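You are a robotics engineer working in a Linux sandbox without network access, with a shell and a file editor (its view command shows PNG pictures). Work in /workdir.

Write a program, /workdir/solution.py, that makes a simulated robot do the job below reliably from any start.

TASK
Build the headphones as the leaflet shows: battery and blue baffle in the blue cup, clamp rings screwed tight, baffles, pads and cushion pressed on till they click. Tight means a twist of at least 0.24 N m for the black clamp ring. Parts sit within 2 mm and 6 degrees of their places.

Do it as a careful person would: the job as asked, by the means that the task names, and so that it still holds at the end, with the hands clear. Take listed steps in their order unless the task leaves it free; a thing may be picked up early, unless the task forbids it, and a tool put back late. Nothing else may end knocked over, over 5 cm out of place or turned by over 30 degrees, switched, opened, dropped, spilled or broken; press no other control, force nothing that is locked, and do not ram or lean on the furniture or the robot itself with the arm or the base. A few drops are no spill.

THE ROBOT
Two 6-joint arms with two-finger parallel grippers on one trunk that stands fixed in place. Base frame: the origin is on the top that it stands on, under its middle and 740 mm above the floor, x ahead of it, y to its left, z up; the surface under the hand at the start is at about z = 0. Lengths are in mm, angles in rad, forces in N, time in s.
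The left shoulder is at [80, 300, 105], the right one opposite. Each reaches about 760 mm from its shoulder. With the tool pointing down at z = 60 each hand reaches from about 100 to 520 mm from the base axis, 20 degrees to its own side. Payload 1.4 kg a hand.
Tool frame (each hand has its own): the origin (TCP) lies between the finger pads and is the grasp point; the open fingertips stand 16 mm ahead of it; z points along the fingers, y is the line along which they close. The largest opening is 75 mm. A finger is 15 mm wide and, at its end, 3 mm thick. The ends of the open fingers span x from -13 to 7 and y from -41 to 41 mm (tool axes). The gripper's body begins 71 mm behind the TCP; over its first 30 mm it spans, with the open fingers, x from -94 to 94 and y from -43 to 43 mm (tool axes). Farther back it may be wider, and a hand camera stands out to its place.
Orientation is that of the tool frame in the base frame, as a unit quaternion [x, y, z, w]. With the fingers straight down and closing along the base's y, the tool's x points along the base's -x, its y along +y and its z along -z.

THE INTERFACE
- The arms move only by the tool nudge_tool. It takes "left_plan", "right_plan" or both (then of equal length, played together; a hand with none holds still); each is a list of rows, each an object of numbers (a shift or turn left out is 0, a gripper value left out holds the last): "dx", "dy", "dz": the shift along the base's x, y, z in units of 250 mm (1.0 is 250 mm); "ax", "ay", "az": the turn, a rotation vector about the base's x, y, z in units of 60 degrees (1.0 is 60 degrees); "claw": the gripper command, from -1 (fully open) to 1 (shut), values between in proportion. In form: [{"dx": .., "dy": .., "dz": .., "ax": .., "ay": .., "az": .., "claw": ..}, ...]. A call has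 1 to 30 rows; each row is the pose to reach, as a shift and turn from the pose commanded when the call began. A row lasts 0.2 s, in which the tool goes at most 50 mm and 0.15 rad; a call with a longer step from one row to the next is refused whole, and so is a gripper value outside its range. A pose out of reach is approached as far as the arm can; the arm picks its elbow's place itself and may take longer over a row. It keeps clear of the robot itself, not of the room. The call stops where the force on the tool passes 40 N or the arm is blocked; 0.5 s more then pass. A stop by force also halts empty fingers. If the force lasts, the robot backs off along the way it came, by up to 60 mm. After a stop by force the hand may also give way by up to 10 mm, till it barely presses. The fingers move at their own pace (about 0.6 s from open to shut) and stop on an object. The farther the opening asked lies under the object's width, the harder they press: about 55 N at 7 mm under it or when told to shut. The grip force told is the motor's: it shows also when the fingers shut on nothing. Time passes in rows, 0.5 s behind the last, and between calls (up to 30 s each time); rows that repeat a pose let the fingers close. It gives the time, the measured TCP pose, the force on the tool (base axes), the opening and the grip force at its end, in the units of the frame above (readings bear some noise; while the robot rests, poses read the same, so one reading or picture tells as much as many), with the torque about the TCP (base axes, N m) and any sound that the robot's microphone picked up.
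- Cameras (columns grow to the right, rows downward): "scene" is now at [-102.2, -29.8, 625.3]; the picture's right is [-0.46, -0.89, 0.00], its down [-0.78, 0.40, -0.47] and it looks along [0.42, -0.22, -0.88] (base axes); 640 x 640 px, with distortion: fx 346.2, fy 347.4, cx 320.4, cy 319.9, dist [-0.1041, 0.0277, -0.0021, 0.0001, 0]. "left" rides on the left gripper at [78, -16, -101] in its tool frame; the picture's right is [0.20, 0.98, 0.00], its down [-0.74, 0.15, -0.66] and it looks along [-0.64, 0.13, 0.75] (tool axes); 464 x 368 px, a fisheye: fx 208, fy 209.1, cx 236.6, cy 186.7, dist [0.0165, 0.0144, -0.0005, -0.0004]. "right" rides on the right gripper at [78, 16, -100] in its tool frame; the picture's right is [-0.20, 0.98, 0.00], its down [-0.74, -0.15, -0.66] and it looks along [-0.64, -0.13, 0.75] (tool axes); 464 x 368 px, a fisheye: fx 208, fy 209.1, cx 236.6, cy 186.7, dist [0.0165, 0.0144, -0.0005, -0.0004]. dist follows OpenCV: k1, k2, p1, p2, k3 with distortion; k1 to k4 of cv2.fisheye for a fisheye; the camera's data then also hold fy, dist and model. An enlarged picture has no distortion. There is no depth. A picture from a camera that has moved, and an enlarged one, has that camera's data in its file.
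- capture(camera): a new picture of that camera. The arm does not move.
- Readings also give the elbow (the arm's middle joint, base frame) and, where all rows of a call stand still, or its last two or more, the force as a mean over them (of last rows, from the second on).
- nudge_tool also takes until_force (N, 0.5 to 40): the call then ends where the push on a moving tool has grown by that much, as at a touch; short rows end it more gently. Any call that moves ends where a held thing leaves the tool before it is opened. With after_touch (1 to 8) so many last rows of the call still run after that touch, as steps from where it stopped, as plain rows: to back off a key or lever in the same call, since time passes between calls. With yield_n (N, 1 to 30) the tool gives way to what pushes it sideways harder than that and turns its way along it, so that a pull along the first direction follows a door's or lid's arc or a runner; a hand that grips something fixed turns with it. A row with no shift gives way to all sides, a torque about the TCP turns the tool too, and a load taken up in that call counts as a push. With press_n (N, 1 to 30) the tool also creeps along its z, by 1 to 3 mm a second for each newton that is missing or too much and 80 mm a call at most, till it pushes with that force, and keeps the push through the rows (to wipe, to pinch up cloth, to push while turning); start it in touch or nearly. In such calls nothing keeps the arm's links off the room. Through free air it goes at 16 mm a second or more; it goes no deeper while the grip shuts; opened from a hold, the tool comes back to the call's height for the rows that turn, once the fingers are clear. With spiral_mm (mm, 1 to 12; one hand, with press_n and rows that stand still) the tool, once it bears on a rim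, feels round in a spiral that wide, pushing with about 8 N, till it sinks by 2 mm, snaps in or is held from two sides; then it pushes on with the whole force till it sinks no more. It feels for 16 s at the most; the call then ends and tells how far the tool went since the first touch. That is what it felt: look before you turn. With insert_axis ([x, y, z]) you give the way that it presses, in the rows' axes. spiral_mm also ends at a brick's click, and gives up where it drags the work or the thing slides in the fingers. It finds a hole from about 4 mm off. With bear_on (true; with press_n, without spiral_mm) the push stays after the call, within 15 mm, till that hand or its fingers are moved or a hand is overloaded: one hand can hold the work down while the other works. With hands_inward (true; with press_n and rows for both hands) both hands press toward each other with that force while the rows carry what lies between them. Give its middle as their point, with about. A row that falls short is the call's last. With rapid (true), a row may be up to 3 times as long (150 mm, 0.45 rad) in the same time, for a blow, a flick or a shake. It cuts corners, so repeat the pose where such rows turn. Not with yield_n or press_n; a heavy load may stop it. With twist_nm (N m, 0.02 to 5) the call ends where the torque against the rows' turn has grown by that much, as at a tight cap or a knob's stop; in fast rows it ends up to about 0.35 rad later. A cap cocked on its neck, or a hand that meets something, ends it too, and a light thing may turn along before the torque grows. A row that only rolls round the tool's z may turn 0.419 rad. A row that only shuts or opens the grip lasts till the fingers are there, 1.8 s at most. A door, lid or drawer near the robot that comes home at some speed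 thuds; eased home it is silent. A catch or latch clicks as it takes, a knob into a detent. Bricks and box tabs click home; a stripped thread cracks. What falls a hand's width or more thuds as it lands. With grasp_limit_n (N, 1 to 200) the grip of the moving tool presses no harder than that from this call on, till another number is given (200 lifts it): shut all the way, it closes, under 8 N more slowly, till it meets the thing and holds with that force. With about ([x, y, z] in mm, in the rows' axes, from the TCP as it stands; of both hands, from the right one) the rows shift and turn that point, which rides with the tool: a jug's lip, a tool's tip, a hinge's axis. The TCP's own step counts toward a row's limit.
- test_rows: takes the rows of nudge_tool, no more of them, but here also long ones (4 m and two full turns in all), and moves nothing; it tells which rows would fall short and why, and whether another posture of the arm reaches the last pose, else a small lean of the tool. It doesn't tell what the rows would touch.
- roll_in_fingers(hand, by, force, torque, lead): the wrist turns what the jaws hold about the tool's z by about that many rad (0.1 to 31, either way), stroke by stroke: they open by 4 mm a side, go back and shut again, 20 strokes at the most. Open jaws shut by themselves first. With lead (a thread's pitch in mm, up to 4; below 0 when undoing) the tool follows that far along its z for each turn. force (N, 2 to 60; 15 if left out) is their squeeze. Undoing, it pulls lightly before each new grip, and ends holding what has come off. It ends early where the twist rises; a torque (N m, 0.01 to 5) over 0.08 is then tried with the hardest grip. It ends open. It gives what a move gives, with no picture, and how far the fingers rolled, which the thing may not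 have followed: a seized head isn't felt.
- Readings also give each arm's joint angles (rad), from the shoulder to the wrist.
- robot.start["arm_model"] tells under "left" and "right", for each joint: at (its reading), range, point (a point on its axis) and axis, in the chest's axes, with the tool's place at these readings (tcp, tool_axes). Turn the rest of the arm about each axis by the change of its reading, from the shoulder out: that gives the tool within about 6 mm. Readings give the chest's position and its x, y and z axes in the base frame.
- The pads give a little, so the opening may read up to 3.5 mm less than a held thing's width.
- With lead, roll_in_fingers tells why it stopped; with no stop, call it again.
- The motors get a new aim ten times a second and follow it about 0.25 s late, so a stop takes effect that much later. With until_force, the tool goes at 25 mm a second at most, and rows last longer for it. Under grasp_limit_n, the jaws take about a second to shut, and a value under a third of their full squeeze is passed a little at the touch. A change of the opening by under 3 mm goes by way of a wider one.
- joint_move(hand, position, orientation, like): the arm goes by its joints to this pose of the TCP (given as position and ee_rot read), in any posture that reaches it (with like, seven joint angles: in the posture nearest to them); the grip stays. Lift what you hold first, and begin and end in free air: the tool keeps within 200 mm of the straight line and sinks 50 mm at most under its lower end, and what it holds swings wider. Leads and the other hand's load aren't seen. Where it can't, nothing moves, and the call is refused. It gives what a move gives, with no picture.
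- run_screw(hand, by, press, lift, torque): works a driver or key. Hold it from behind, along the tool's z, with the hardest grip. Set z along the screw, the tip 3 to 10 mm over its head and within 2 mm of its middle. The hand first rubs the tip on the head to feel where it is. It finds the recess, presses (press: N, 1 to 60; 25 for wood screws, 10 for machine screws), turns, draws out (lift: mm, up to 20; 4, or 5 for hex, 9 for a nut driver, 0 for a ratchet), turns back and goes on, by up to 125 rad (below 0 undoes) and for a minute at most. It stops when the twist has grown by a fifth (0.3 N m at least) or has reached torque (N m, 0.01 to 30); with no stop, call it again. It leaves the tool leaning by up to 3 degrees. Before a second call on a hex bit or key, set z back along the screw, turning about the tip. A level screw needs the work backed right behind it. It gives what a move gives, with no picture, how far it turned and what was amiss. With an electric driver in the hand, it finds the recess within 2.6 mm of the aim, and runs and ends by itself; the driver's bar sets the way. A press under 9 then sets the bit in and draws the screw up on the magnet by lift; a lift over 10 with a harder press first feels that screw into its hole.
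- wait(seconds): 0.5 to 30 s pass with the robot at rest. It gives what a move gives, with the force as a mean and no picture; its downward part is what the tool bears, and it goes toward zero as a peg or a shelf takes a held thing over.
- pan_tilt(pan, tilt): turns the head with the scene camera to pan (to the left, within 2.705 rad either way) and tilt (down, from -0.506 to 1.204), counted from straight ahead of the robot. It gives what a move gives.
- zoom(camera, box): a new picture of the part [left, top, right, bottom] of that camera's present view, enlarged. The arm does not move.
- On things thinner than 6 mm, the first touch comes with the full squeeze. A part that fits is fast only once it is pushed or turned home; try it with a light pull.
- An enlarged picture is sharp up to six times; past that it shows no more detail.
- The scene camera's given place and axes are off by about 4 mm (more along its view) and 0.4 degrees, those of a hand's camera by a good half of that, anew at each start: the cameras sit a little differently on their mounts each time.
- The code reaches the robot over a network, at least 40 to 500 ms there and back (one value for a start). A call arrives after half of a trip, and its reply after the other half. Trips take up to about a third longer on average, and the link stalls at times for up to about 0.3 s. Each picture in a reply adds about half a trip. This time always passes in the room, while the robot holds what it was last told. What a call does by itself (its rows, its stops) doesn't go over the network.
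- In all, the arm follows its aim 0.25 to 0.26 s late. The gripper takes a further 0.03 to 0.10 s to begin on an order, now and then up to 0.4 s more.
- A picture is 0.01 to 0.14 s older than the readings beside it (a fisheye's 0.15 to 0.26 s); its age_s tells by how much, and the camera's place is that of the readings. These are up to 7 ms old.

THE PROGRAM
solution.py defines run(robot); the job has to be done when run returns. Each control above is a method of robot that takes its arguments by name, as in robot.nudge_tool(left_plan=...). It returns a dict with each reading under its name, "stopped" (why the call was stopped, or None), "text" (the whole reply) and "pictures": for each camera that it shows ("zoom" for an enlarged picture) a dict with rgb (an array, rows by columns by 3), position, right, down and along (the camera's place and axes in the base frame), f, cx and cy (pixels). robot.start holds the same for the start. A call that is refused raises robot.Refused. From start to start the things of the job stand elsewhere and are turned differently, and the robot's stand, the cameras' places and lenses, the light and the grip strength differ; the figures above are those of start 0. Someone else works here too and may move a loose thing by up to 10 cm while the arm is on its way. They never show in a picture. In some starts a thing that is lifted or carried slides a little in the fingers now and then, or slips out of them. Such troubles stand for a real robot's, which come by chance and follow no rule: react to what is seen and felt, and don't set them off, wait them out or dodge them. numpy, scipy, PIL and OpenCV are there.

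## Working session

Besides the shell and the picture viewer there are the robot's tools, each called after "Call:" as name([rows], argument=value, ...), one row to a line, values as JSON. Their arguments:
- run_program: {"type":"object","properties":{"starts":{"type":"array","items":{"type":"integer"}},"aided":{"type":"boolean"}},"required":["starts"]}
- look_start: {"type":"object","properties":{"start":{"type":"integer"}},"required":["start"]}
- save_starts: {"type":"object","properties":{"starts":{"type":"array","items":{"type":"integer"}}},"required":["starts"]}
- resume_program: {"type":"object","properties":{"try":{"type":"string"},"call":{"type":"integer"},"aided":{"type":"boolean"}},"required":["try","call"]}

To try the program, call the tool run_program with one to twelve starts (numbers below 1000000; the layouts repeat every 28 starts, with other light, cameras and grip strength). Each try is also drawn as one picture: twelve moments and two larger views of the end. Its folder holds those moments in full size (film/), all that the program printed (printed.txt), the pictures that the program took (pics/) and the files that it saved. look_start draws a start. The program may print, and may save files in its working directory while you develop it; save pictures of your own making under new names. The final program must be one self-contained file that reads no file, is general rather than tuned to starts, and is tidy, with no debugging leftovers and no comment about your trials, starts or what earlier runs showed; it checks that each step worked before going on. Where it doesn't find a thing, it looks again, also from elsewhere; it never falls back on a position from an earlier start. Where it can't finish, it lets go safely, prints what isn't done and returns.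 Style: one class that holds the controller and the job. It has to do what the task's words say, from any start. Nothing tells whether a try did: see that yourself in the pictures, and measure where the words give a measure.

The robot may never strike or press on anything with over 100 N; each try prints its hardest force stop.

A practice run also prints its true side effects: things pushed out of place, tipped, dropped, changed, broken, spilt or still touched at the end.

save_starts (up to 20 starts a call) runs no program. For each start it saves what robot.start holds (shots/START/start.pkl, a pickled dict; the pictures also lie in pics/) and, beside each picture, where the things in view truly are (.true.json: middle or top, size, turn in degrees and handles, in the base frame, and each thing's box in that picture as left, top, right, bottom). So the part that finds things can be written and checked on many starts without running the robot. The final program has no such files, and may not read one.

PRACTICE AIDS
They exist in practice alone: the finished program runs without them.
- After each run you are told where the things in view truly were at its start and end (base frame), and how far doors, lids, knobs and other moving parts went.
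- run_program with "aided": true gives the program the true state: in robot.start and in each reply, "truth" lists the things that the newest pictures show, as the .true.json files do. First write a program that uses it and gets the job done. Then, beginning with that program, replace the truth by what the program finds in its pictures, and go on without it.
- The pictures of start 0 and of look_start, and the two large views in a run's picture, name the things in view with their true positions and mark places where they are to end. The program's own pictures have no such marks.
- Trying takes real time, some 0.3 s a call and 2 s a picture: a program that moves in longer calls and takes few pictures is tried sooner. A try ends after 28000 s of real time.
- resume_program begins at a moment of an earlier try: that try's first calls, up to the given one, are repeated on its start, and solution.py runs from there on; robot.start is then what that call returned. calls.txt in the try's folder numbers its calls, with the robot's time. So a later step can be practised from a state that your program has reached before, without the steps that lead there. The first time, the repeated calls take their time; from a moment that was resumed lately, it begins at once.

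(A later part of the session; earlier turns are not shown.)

View /workdir/pics/a.png

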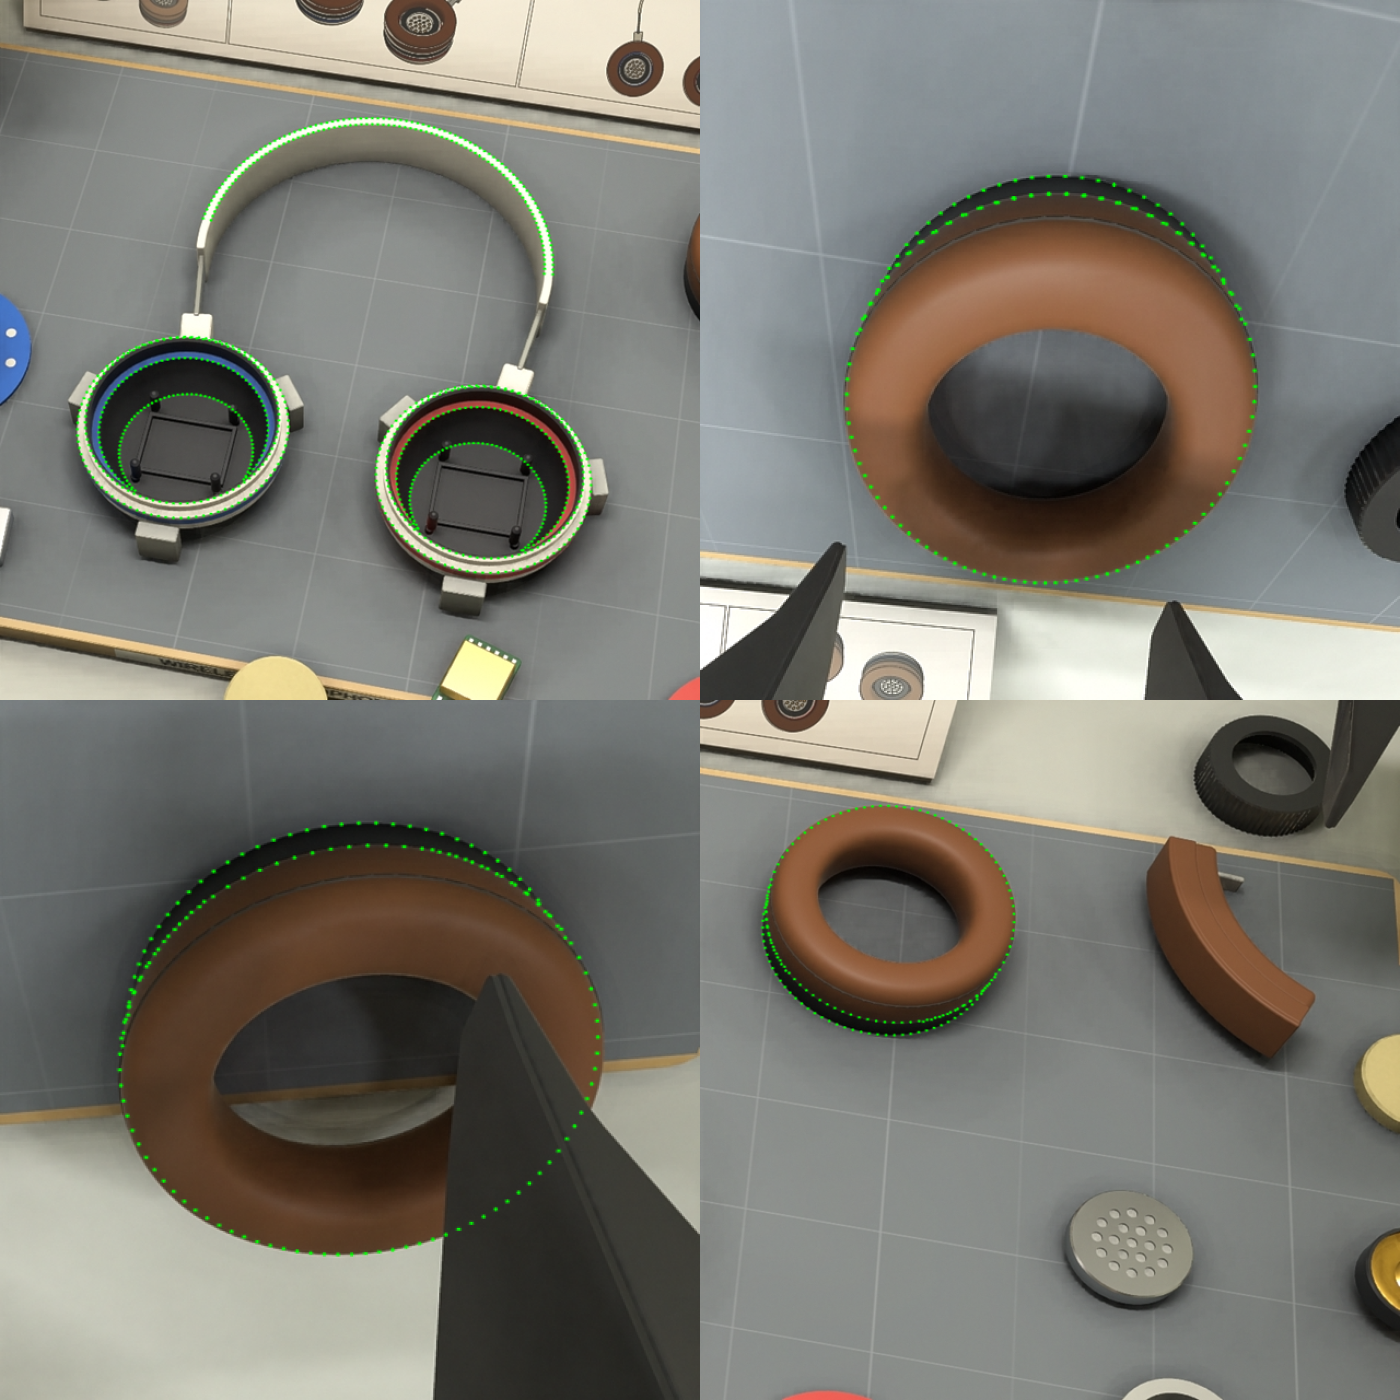

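```bash
cd /workdir && ls dev runs && wc -l dev/*.py && cat dev/base.py && cat dev/kin.py
```

```text
dev:
__pycache__
baffle.pkl
base.py
cups.pkl
driver.pkl
exp2.py
felt.pkl
geo.py
geo_parts.py
grille.pkl
kin.py
mont.py
pad.pkl
ring.pkl

runs:
003_start1
004_start2
005_start3
005_start4
006_start14
006_start2
006_start20
006_start22
006_start23
006_start7
007_start4
007_start7
   58 dev/base.py
   94 dev/exp2.py
  166 dev/geo.py
    9 dev/geo_parts.py
   19 dev/kin.py
    9 dev/mont.py
  355 total
import numpy as np, pickle, time
from scipy.spatial.transform import Rotation as Rot
def rv(v): return Rot.from_rotvec(v).as_matrix()
def lg(R): return Rot.from_matrix(R).as_rotvec()
DOWN=np.diag([-1.,1,-1])
def down(yaw=0,pitch=0,roll=0):
    return rv([0,0,yaw])@rv([0,-pitch,0])@rv([roll,0,0])@DOWN
class Base:
    def __init__(s,robot):
        s.robot=robot; s.r=robot.start; s.log=[]; s.pics=[]
        s.cmd={h:s.pose(h) for h in ('left','right')}
        s.truth=robot.start.get('truth')
    def pose(s,h): return np.array(s.r[h+'_position'],float),Rot.from_quat(s.r[h+'_ee_rot']).as_matrix()
    def call(s,name,**k):
        r=getattr(s.robot,name)(**k)
        if 'left_position' in r: s.r=r
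        if 'truth' in r: s.truth=r['truth']
        s.log.append(dict(name=name,k=k,r={a:b for a,b in r.items() if a!='pictures'},cmd=dict(s.cmd)))
        return r
    def rows(s,h,p,R,speed=40,turn=.13,claw=None):
        p0,R0=s.cmd[h]; d=np.array(p,float)-p0; w=lg(R@R0.T)
        n=max(1,int(np.ceil(max(np.linalg.norm(d)/speed,np.linalg.norm(w)/turn))))
        out=[]
        for i in range(1,n+1):
            a=d*i/n/250; b=w*i/n/np.radians(60)
            row=dict(dx=a[0],dy=a[1],dz=a[2],ax=b[0],ay=b[1],az=b[2])
            if claw is not None: row['claw']=claw
            out.append({k:float(v) for k,v in row.items()})
        return out
    def go(s,h,p,R=None,speed=40,claw=None,**k):
        if R is None: R=s.cmd[h][1]
        rows=s.rows(h,p,R,speed,claw=claw); s.cmd[h]=(np.array(p,float),R)
        r=s.call('nudge_tool',**{h+'_plan':rows},**k)
        if r['stopped']: print('STOP',r['stopped'])
        return r
    def shot(s,cam,box=None,tag=''):
        r=s.call('capture',camera=cam) if box is None else s.call('zoom',camera=cam,box=[int(b) for b in box])
        p=dict(list(r['pictures'].values())[0]); p.update(tag=tag,cam=cam,box=box,i=len(s.log),read={a:b for a,b in s.r.items() if a not in('pictures','truth','text')},cmd=dict(s.cmd),truth=s.truth)
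        s.pics.append(p); return p
    def find(s,name): return [t for t in s.truth if name in t['name']]
    def save(s):
        pickle.dump(dict(log=s.log,pics=s.pics,start=s.robot.start),open('data.pkl','wb'))
def project(c,P):
    P=np.asarray(P,float); R=np.array([c['right'],c['down'],c['along']]); X=(P-c['position'])@R.T
    x,y=X[...,0]/X[...,2],X[...,1]/X[...,2]; m=c.get('model')
    if m=='fisheye':
        r=np.hypot(X[...,0],X[...,1])+1e-12; t=np.arctan2(r,X[...,2]); k=c['dist']; t2=t*t
        td=t*(1+t2*(k[0]+t2*(k[1]+t2*(k[2]+t2*k[3])))); x,y=X[...,0]/r*td,X[...,1]/r*td
    elif m=='radial':
        k1,k2,p1,p2,k3=c['dist']; r2=x*x+y*y; g=1+r2*(k1+r2*(k2+r2*k3))
        x,y=x*g+2*p1*x*y+p2*(r2+2*x*x),y*g+p1*(r2+2*y*y)+2*p2*x*y
    return np.stack([c['f']*x+c['cx'],c.get('fy',c['f'])*y+c['cy']],-1)
def handcam(start,h,p,R):
    c=dict(start['pictures'][h]); p0=np.array(start[h+'_position']); R0=Rot.from_quat(start[h+'_ee_rot']).as_matrix()
    T=R@R0.T
    c['position']=p+T@(c['position']-p0)
    for k in('right','down','along'): c[k]=T@c[k]
    return c
from geo import *
class Kin:
    def __init__(s,start,h):
        m=start['arm_model'][h]; I=[0,1,3,4,5,6]; s.at=np.array(m['at'])[I]; s.pt=np.array(m['point'])[I]+start['chest position']; s.ax=np.array(m['axis'])[I]; s.ax/=np.linalg.norm(s.ax,axis=1)[:,None]
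        s.T0=orth(mk(np.array(m['tcp'])+start['chest position'],np.array(m['tool_axes']).T)); s.rng=np.array(m['range'])[I]
    def fk(s,q,jac=False):
        T=np.eye(4); P=[];A=[]
        for i in range(6):
            P.append(tf(T,s.pt[i])); A.append(T[:3,:3]@s.ax[i])
            R=rv(s.ax[i]*(q[i]-s.at[i])); T=T@mk(s.pt[i]-R@s.pt[i],R)
        T=T@s.T0
        if jac: return T,np.vstack([np.cross(A,T[:3,3]-P).T,np.array(A).T]),np.array(P),np.array(A)
        return T
    def ik(s,T,q):
        q=np.array(q,float)
        for _ in range(20):
            F,J,_,_=s.fk(q,True); e=np.r_[T[:3,3]-F[:3,3],lg(T[:3,:3]@F[:3,:3].T)]; q+=np.linalg.solve(J,e)
        return q
def rd(r,h): return mk(r[h+'_position'],Rot.from_quat(r[h+'_ee_rot']).as_matrix()),np.array(r[h+'_joint angles'])[[0,1,3,4,5,6]]
```

```bash
cd /workdir && cat dev/geo.py && cat dev/geo_parts.py && cat dev/mont.py
```

```text
from base import *
import cv2
from mont import mont
from scipy.optimize import least_squares
from scipy.ndimage import map_coordinates
np.set_printoptions(precision=2,suppress=True,linewidth=200)
def mk(p,R=np.eye(3)):
    T=np.eye(4); T[:3,:3]=R; T[:3,3]=p; return T
def camT(c): return mk(c['position'],np.array([c['right'],c['down'],c['along']]).T)
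def orth(T):
    T=T.copy(); u,_,v=np.linalg.svd(T[:3,:3]); T[:3,:3]=u@v; return T
def withT(c,T):
    c=dict(c); c['position']=T[:3,3]; c['right'],c['down'],c['along']=T[:3,:3].T; return c
def circ(r,z,n=180,c=(0,0)):
    a=np.arange(n)*2*np.pi/n
    return np.c_[c[0]+r*np.cos(a),c[1]+r*np.sin(a),np.full(n,z)],np.c_[-np.sin(a),np.cos(a),np.zeros(n)]
def samp(im,u):
    u=u.astype(np.float32); sh=u.shape[:-1]; u=u.reshape(-1,sh[-1],2)
    return cv2.remap(im,u[...,0],u[...,1],cv2.INTER_LINEAR,borderMode=cv2.BORDER_REPLICATE).reshape(sh+im.shape[2:])
def proj2(c,P,T):
    u=project(c,P); t=project(c,P+.1*T)-u; t/=np.linalg.norm(t,axis=1)[:,None]+1e-9
    return u,np.c_[-t[:,1],t[:,0]]   # normal = outward for ccw seen from above
def edge(c,P,T,w,W,sig=None):
    im=c.setdefault('_f',cv2.GaussianBlur(c['rgb'].astype(np.float32),(0,0),.7))
    u,n=proj2(c,P,T); s=np.arange(-W,W+.01,.5); pts=u[:,None]+s[None,:,None]*n[:,None]
    g=samp(im,pts+.5*n[:,None])-samp(im,pts-.5*n[:,None])
    g=np.linalg.norm(g,axis=2) if w is None else g@np.array(w,float)
    sc=g*np.exp(-s**2/(2*(sig or W)**2)); k=np.clip(sc.argmax(1),1,len(s)-2); i=np.arange(len(u))
    a,b,d=g[i,k-1],g[i,k],g[i,k+1]; ok=(b>=a)&(b>=d)&(b>2.5)
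    off=s[k]+.5*np.clip(.5*(a-d)/np.minimum(a-2*b+d,-1e-6),-1,1)
    H,Wd=im.shape[:2]; ok&=(u[:,0]>3)&(u[:,0]<Wd-4)&(u[:,1]>3)&(u[:,1]<H-4)
    return u+off[:,None]*n,n,ok,b
def draw(c,Ps,scale=2,col=(0,255,0)):
    im=cv2.resize(c['rgb'],None,fx=scale,fy=scale,interpolation=cv2.INTER_CUBIC)
    for P in Ps:
        for u in (project(c,P)+.5)*scale-.5: cv2.circle(im,(int(u[0]*16),int(u[1]*16)),10,col,-1,cv2.LINE_AA,4)
    return im
def step(T,x): return mk(T[:3,3]+x[:3],rv(x[3:]/100)@T[:3,:3])
def fitcam(c,model,Ws=(8,4,2,2),free=6,prior=1e-3):
    T=orth(camT(c)); c.setdefault('_f',cv2.GaussianBlur(c['rgb'].astype(np.float32),(0,0),.7))
    for W in Ws:
        cc=withT(c,T); E=[(P,)+edge(cc,P,Tn,w,W) for P,Tn,w in model]
        P=np.vstack([e[0][e[3]] for e in E]); U=np.vstack([e[1][e[3]] for e in E]); N=np.vstack([e[2][e[3]] for e in E])
        f=lambda x: np.r_[((project(withT(c,step(T,np.r_[x,np.zeros(6-free)])),P)-U)*N).sum(1),prior*x]
        r=least_squares(f,np.zeros(free),loss='cauchy',f_scale=max(.3,W/6)); T=step(T,np.r_[r.x,np.zeros(6-free)])
    return withT(c,T),r.fun[:-free]
def loadpic(path):
    import json
    c=json.load(open(path+'.json')); c={k:np.array(v) if isinstance(v,list) else v for k,v in c.items()}
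    c['rgb']=cv2.imread(path+'.png')[...,::-1].copy(); return c
def shift_search(c,model,S=60,st=2):
    im=cv2.GaussianBlur(c['rgb'].astype(np.float32),(0,0),2.0); gx=cv2.Sobel(im,-1,1,0)/8; gy=cv2.Sobel(im,-1,0,1)/8
    g=np.arange(-S,S+1,st); sh=np.stack(np.meshgrid(g,g),-1).reshape(-1,2); tot=0
    for P,T,w in model:
        u,n=proj2(c,P[::4],T[::4]); pts=sh[:,None]+u[None]
        v=samp(gx,pts)*n[None,:,:1]+samp(gy,pts)*n[None,:,1:]
        v=np.linalg.norm(v,axis=2) if w is None else v@np.array(w,float)
        tot=tot+np.clip(v,-5,5).sum(1)
    d=sh[tot.argmax()]; P=np.vstack([m[0] for m in model]).mean(0); T=orth(camT(c))
    u=project(c,P)
    r=least_squares(lambda x: project(withT(c,mk(T[:3,3],T[:3,:3]@rv([x[0],x[1],0]))),P)-u-d,[0,0])
    return withT(c,mk(T[:3,3],T[:3,:3]@rv([*r.x,0])))
def sweep(cams,centre,rs,zs,mask=None):
    a=np.arange(120)*2*np.pi/120; out=np.zeros((len(zs),len(rs)))
    for c,ce in zip(cams,centre):
        im=cv2.GaussianBlur(c['rgb'].astype(np.float32),(0,0),.6); im=np.log(im+15)
        m=np.sqrt((cv2.Sobel(im,-1,1,0)**2+cv2.Sobel(im,-1,0,1)**2).sum(2)); m=np.minimum(m,1.5)
        for k,z in enumerate(zs):
            P=np.stack([ce[0]+rs[:,None]*np.cos(a),ce[1]+rs[:,None]*np.sin(a),np.full((len(rs),120),z)],-1)
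            out[k]+=samp(m,project(c,P)).mean(1)
    return out/len(cams)

# ---- general model fit
def ring(r,z,w=None,n=90,c=(0,0),rho=0,arc=None):
    P,T=circ(r,z,n,c)
    if arc: a=np.linspace(*arc,n); P=np.c_[c[0]+r*np.cos(a),c[1]+r*np.sin(a),np.full(n,z)]; T=np.c_[-np.sin(a),np.cos(a),np.zeros(n)]
    return np.c_[P,T,np.tile([0,0,0] if w is None else w,(n,1)),np.full(n,rho)]
def res(c,E,T):
    eye=tf(np.linalg.inv(T),np.array(c['position'])); m=np.cross(E[:,3:6],eye-E[:,:3]); m/=np.linalg.norm(m,axis=1)[:,None]
    E=E.copy(); E[:,:3]+=E[:,9:10]*m; E[:,9]=0; return E
def seg(a,b,w=None,n=12,rho=0):
    a,b=np.array(a,float),np.array(b,float); t=(np.arange(n)[:,None]+.5)/n
    return np.c_[a+t*(b-a),np.tile((b-a)/np.linalg.norm(b-a),(n,1)),np.tile([0,0,0] if w is None else w,(n,1)),np.full(n,rho)]
def tf(T,P): return P@T[:3,:3].T+T[:3,3]
def hidden(P,eye,solids,m=.25):
    out=np.zeros(len(P),bool); d=eye-P
    if callable(solids):
        d=d/np.linalg.norm(d,axis=1)[:,None]; return solids(P[:,None]+d[:,None]*np.r_[1:10:1,10:90:2.5][None,:,None]).any(1)
    for ri,ro,z0,z1 in solids:
        ta=(z0+m-P[:,2])/d[:,2]; tb=(z1-m-P[:,2])/d[:,2]; t0=np.maximum(np.minimum(ta,tb),0); t1=np.minimum(np.maximum(ta,tb),1)
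        tc=np.clip(-(P[:,:2]*d[:,:2]).sum(1)/((d[:,:2]**2).sum(1)+1e-9),t0,t1)
        r=[np.linalg.norm(P[:,:2]+t[:,None]*d[:,:2],axis=1) for t in(t0,t1,tc)]
        out|=(t1>t0)&(r[2]<ro-m)&((np.maximum(r[0],r[1])>ri+m)|(ri==0))
    return out
def meas(c,E,T,W):
    im=c.setdefault('_f',cv2.GaussianBlur(c['rgb'].astype(np.float32),(0,0),.7))
    u,n=proj2(c,tf(T,E[:,:3]),E[:,3:6]@T[:3,:3].T); s=np.arange(-W-1,W+1.01,.5); pts=u[:,None]+s[None,:,None]*n[:,None]
    g=samp(im,pts+.5*n[:,None])-samp(im,pts-.5*n[:,None]); w=E[:,6:9]
    g=np.where(w.any(1)[:,None],(g*w[:,None]).sum(2),np.linalg.norm(g,axis=2)*.58)
    pk=np.zeros_like(g); pk[:,1:-1]=g[:,1:-1]*((g[:,1:-1]>=g[:,:-2])&(g[:,1:-1]>=g[:,2:]))
    sc=np.sqrt(np.maximum(pk,0))*np.exp(-s**2/(2*W*W)); k=np.clip(sc.argmax(1),1,len(s)-2); i=np.arange(len(u))
    a,b,d=g[i,k-1],g[i,k],g[i,k+1]; ok=pk[i,k]>1.5
    off=s[k]+.5*np.clip(.5*(a-d)/np.minimum(a-2*b+d,-1e-6),-1,1)
    H,Wd=im.shape[:2]; ok&=(u[:,0]>3)&(u[:,0]<Wd-4)&(u[:,1]>3)&(u[:,1]<H-4)
    return u+off[:,None]*n,n,ok
def ostep(T,x): return T@mk(x[:3],rv(x[3:]))
def vis(c,E,T,solids): return ~hidden(E[:,:3],tf(np.linalg.inv(T),np.array(c['position'])),solids)
def fit(c,E,T,solids=(),sig=(20,20,20,.1,.1,1e-5),Ws=(8,5,3,2,1.5)):
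    T0=T.copy(); x=np.zeros(6); sig=np.array(sig); h=np.array([.01]*3+[1e-4]*3)
    for W in Ws:
        T=ostep(T0,x); V=res(c,E,T); V=V[vis(c,V,T,solids)]; U,N,ok=meas(c,V,T,W); P,U,N=V[ok,:3],U[ok],N[ok]
        f=lambda x:((project(c,tf(ostep(T0,x),P))-U)*N).sum(1)
        r=f(x); J=np.stack([(f(x+np.eye(6)[k]*h[k])-r)/h[k] for k in range(6)],1)
        for s in(W,W/2,W/4,W/4):
            w=1/(1+(r/max(s,.4))**2)/max(s,1)**2
            dx=-np.linalg.solve(J.T@(J*w[:,None])+np.diag(1/sig**2),J.T@(w*r)+x/sig**2); x=x+dx; r=r+J@dx
    return ostep(T0,x),(abs(r)<1).sum()/len(V),np.median(abs(r))
def search(c,E,T,solids=(),S=60,st=2):
    im=cv2.GaussianBlur(c['rgb'].astype(np.float32),(0,0),2.0); gx=cv2.Sobel(im,-1,1,0)/8; gy=cv2.Sobel(im,-1,0,1)/8
    g=np.arange(-S,S+1,st); sh=np.stack(np.meshgrid(g,g),-1).reshape(-1,2); V=res(c,E,T); V=V[vis(c,V,T,solids)]; V=V[::max(1,len(V)//120)]
    u,n=proj2(c,tf(T,V[:,:3]),V[:,3:6]@T[:3,:3].T); pts=sh[:,None]+u[None]
    v=samp(gx,pts)*n[None,:,:1]+samp(gy,pts)*n[None,:,1:]; w=V[:,6:9]
    v=np.where(w.any(1)[None],(v*w[None]).sum(2),np.linalg.norm(v,axis=2)*.58)
    d=sh[np.clip(v,-4,4).sum(1).argmax()]; C=orth(camT(c)); P=tf(T,V[:,:3].mean(0)); u=project(c,P)
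    rot=lambda x:C@mk([0,0,0],rv([x[0],x[1],0]))@np.linalg.inv(C)
    r=least_squares(lambda x: project(c,tf(rot(x),P))-u-d,[0,0])
    return rot(r.x)@T
def bundle(C,model,g,free,its=6,sig=(20,20,20,.1,.1,1e-5),Ws=(4,3,2,2,1.5,1.5,1.5,1.5,1.5,1.5)):
    """C: pics with 'T'; model(c,g)->(E,solids)"""
    g=np.array(g,float); ng=len(free); h=np.array([.01]*3+[1e-4]*3); sig=np.array(sig)
    for it in range(its):
        n=ng+6*len(C); A=np.zeros((n,n)); B=np.zeros(n); rs=[]
        for k,c in enumerate(C):
            E,S=model(c,g); T=c['T']; E=res(c,E,T); v=np.nonzero(vis(c,E,T,S))[0]; U,N,ok=meas(c,E[v],T,Ws[it]); v=v[ok]; U,N=U[ok],N[ok]
            f=lambda x,gg:((project(c,tf(ostep(T,x),(E if gg is None else res(c,model(c,gg)[0],T))[v,:3]))-U)*N).sum(1)
            r=f(np.zeros(6),None); J=np.stack([(f(np.zeros(6),g+np.eye(len(g))[j]*.01)-r)/.01 for j in free]+[(f(np.eye(6)[j]*h[j],None)-r)/h[j] for j in range(6)],1)
            w=1/(1+(r/max(Ws[it]/3,.5))**2); I=np.r_[:ng,ng+6*k:ng+6*k+6]
            A[np.ix_(I,I)]+=J.T@(J*w[:,None]); B[I]+=J.T@(w*r); rs.append(r)
        A+=np.diag(np.r_[np.ones(ng),np.tile(1/sig**2,len(C))]); x=-np.linalg.solve(A,B); g[list(free)]+=x[:ng]
        for k,c in enumerate(C): c['T']=ostep(c['T'],x[ng+6*k:ng+6*k+6])
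    print('g',g,'med',np.median(abs(np.concatenate(rs))).round(3)); return g
def drawm(c,E,T,solids=(),scale=1):
    E=res(c,E,T); return draw(c,[tf(T,E[vis(c,E,T,solids),:3])],scale)
def sweep2(C,rs,zs,solids=(),thr=.3):
    a=np.arange(120)*2*np.pi/120; out=np.zeros((len(zs),len(rs)))
    for c in C:
        im=cv2.GaussianBlur(c['rgb'].astype(np.float32),(0,0),.6); im=np.log(im+15)
        m=np.sqrt((cv2.Sobel(im,-1,1,0)**2+cv2.Sobel(im,-1,0,1)**2).sum(2)); m=np.tanh(m/1.5)
        for k,z in enumerate(zs):
            P=np.stack([rs[:,None]*np.cos(a),rs[:,None]*np.sin(a),np.full((len(rs),120),z)],-1)
            out[k]+=samp(m,project(c,tf(c['T'],P))).mean(1)
    S=out/len(C)
    from scipy.ndimage import maximum_filter
    print('; '.join('r%.2f z%.1f (%.2f)'%(rs[j],zs[i],S[i,j]) for i,j in zip(*np.nonzero((S==maximum_filter(S,(21,11)))&(S>thr)))))
    return cv2.applyColorMap(np.uint8(255*S/S.max()),cv2.COLORMAP_TURBO)[...,::-1]
def multifit(c,E,T,S=(),tilts=(0,.07),sig=(20,20,20,.1,.1,1e-5),SS=60):
    T=search(c,E,T,S,SS); best=None; m=E[:,:3].mean(0)
    for t in tilts:
        for a in (np.arange(6)*np.pi/3 if t else [0]):
            T1=T@mk(m,rv([t*np.cos(a),t*np.sin(a),0]))@mk(-m)
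            o=fit(c,E,T1,S,sig)
            if best is None or o[1]>best[1]: best=o
    return fit(c,E,best[0],S,sig,(3,2,1.5))
def ortho(c,T,z,half=40,res=.1,ce=(0,0)):
    g=np.arange(half,-half,-res); X,Y=np.meshgrid(g+ce[0],g+ce[1],indexing='ij'); P=np.stack([X,Y,np.full_like(X,z)],-1)
    return samp(c['rgb'].astype(np.float32),project(c,tf(T,P)))
from kin import *
def load(tag):
    C=[]
    for n in(2,22,23,14):
        for p in pickle.load(open(f'/workdir/runs/006_start{n}/data.pkl','rb'))['pics']:
            if tag in p['tag']: p['n']=n; C.append(p)
    return C
W=np.ones(3)*.33; Y=np.array([.5,.5,-1.])
def half(E): return E
import cv2,numpy as np
def mont(ims,cols,path,size=None,labels=None,bgr=False):
    if size: ims=[cv2.resize(i,(size,int(size*i.shape[0]/i.shape[1])),interpolation=cv2.INTER_AREA) for i in ims]
    H=max(i.shape[0] for i in ims); W=max(i.shape[1] for i in ims); rows=-(-len(ims)//cols)
    M=np.zeros((rows*H,cols*W,3),np.uint8)
    for k,i in enumerate(ims):
        y,x=k//cols*H,k%cols*W; M[y:y+i.shape[0],x:x+i.shape[1]]=i if bgr else i[...,::-1]
        if labels: cv2.putText(M,str(labels[k]),(x+4,y+16),0,.5,(0,255,255),1,cv2.LINE_AA)
    cv2.imwrite(path,M)
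```

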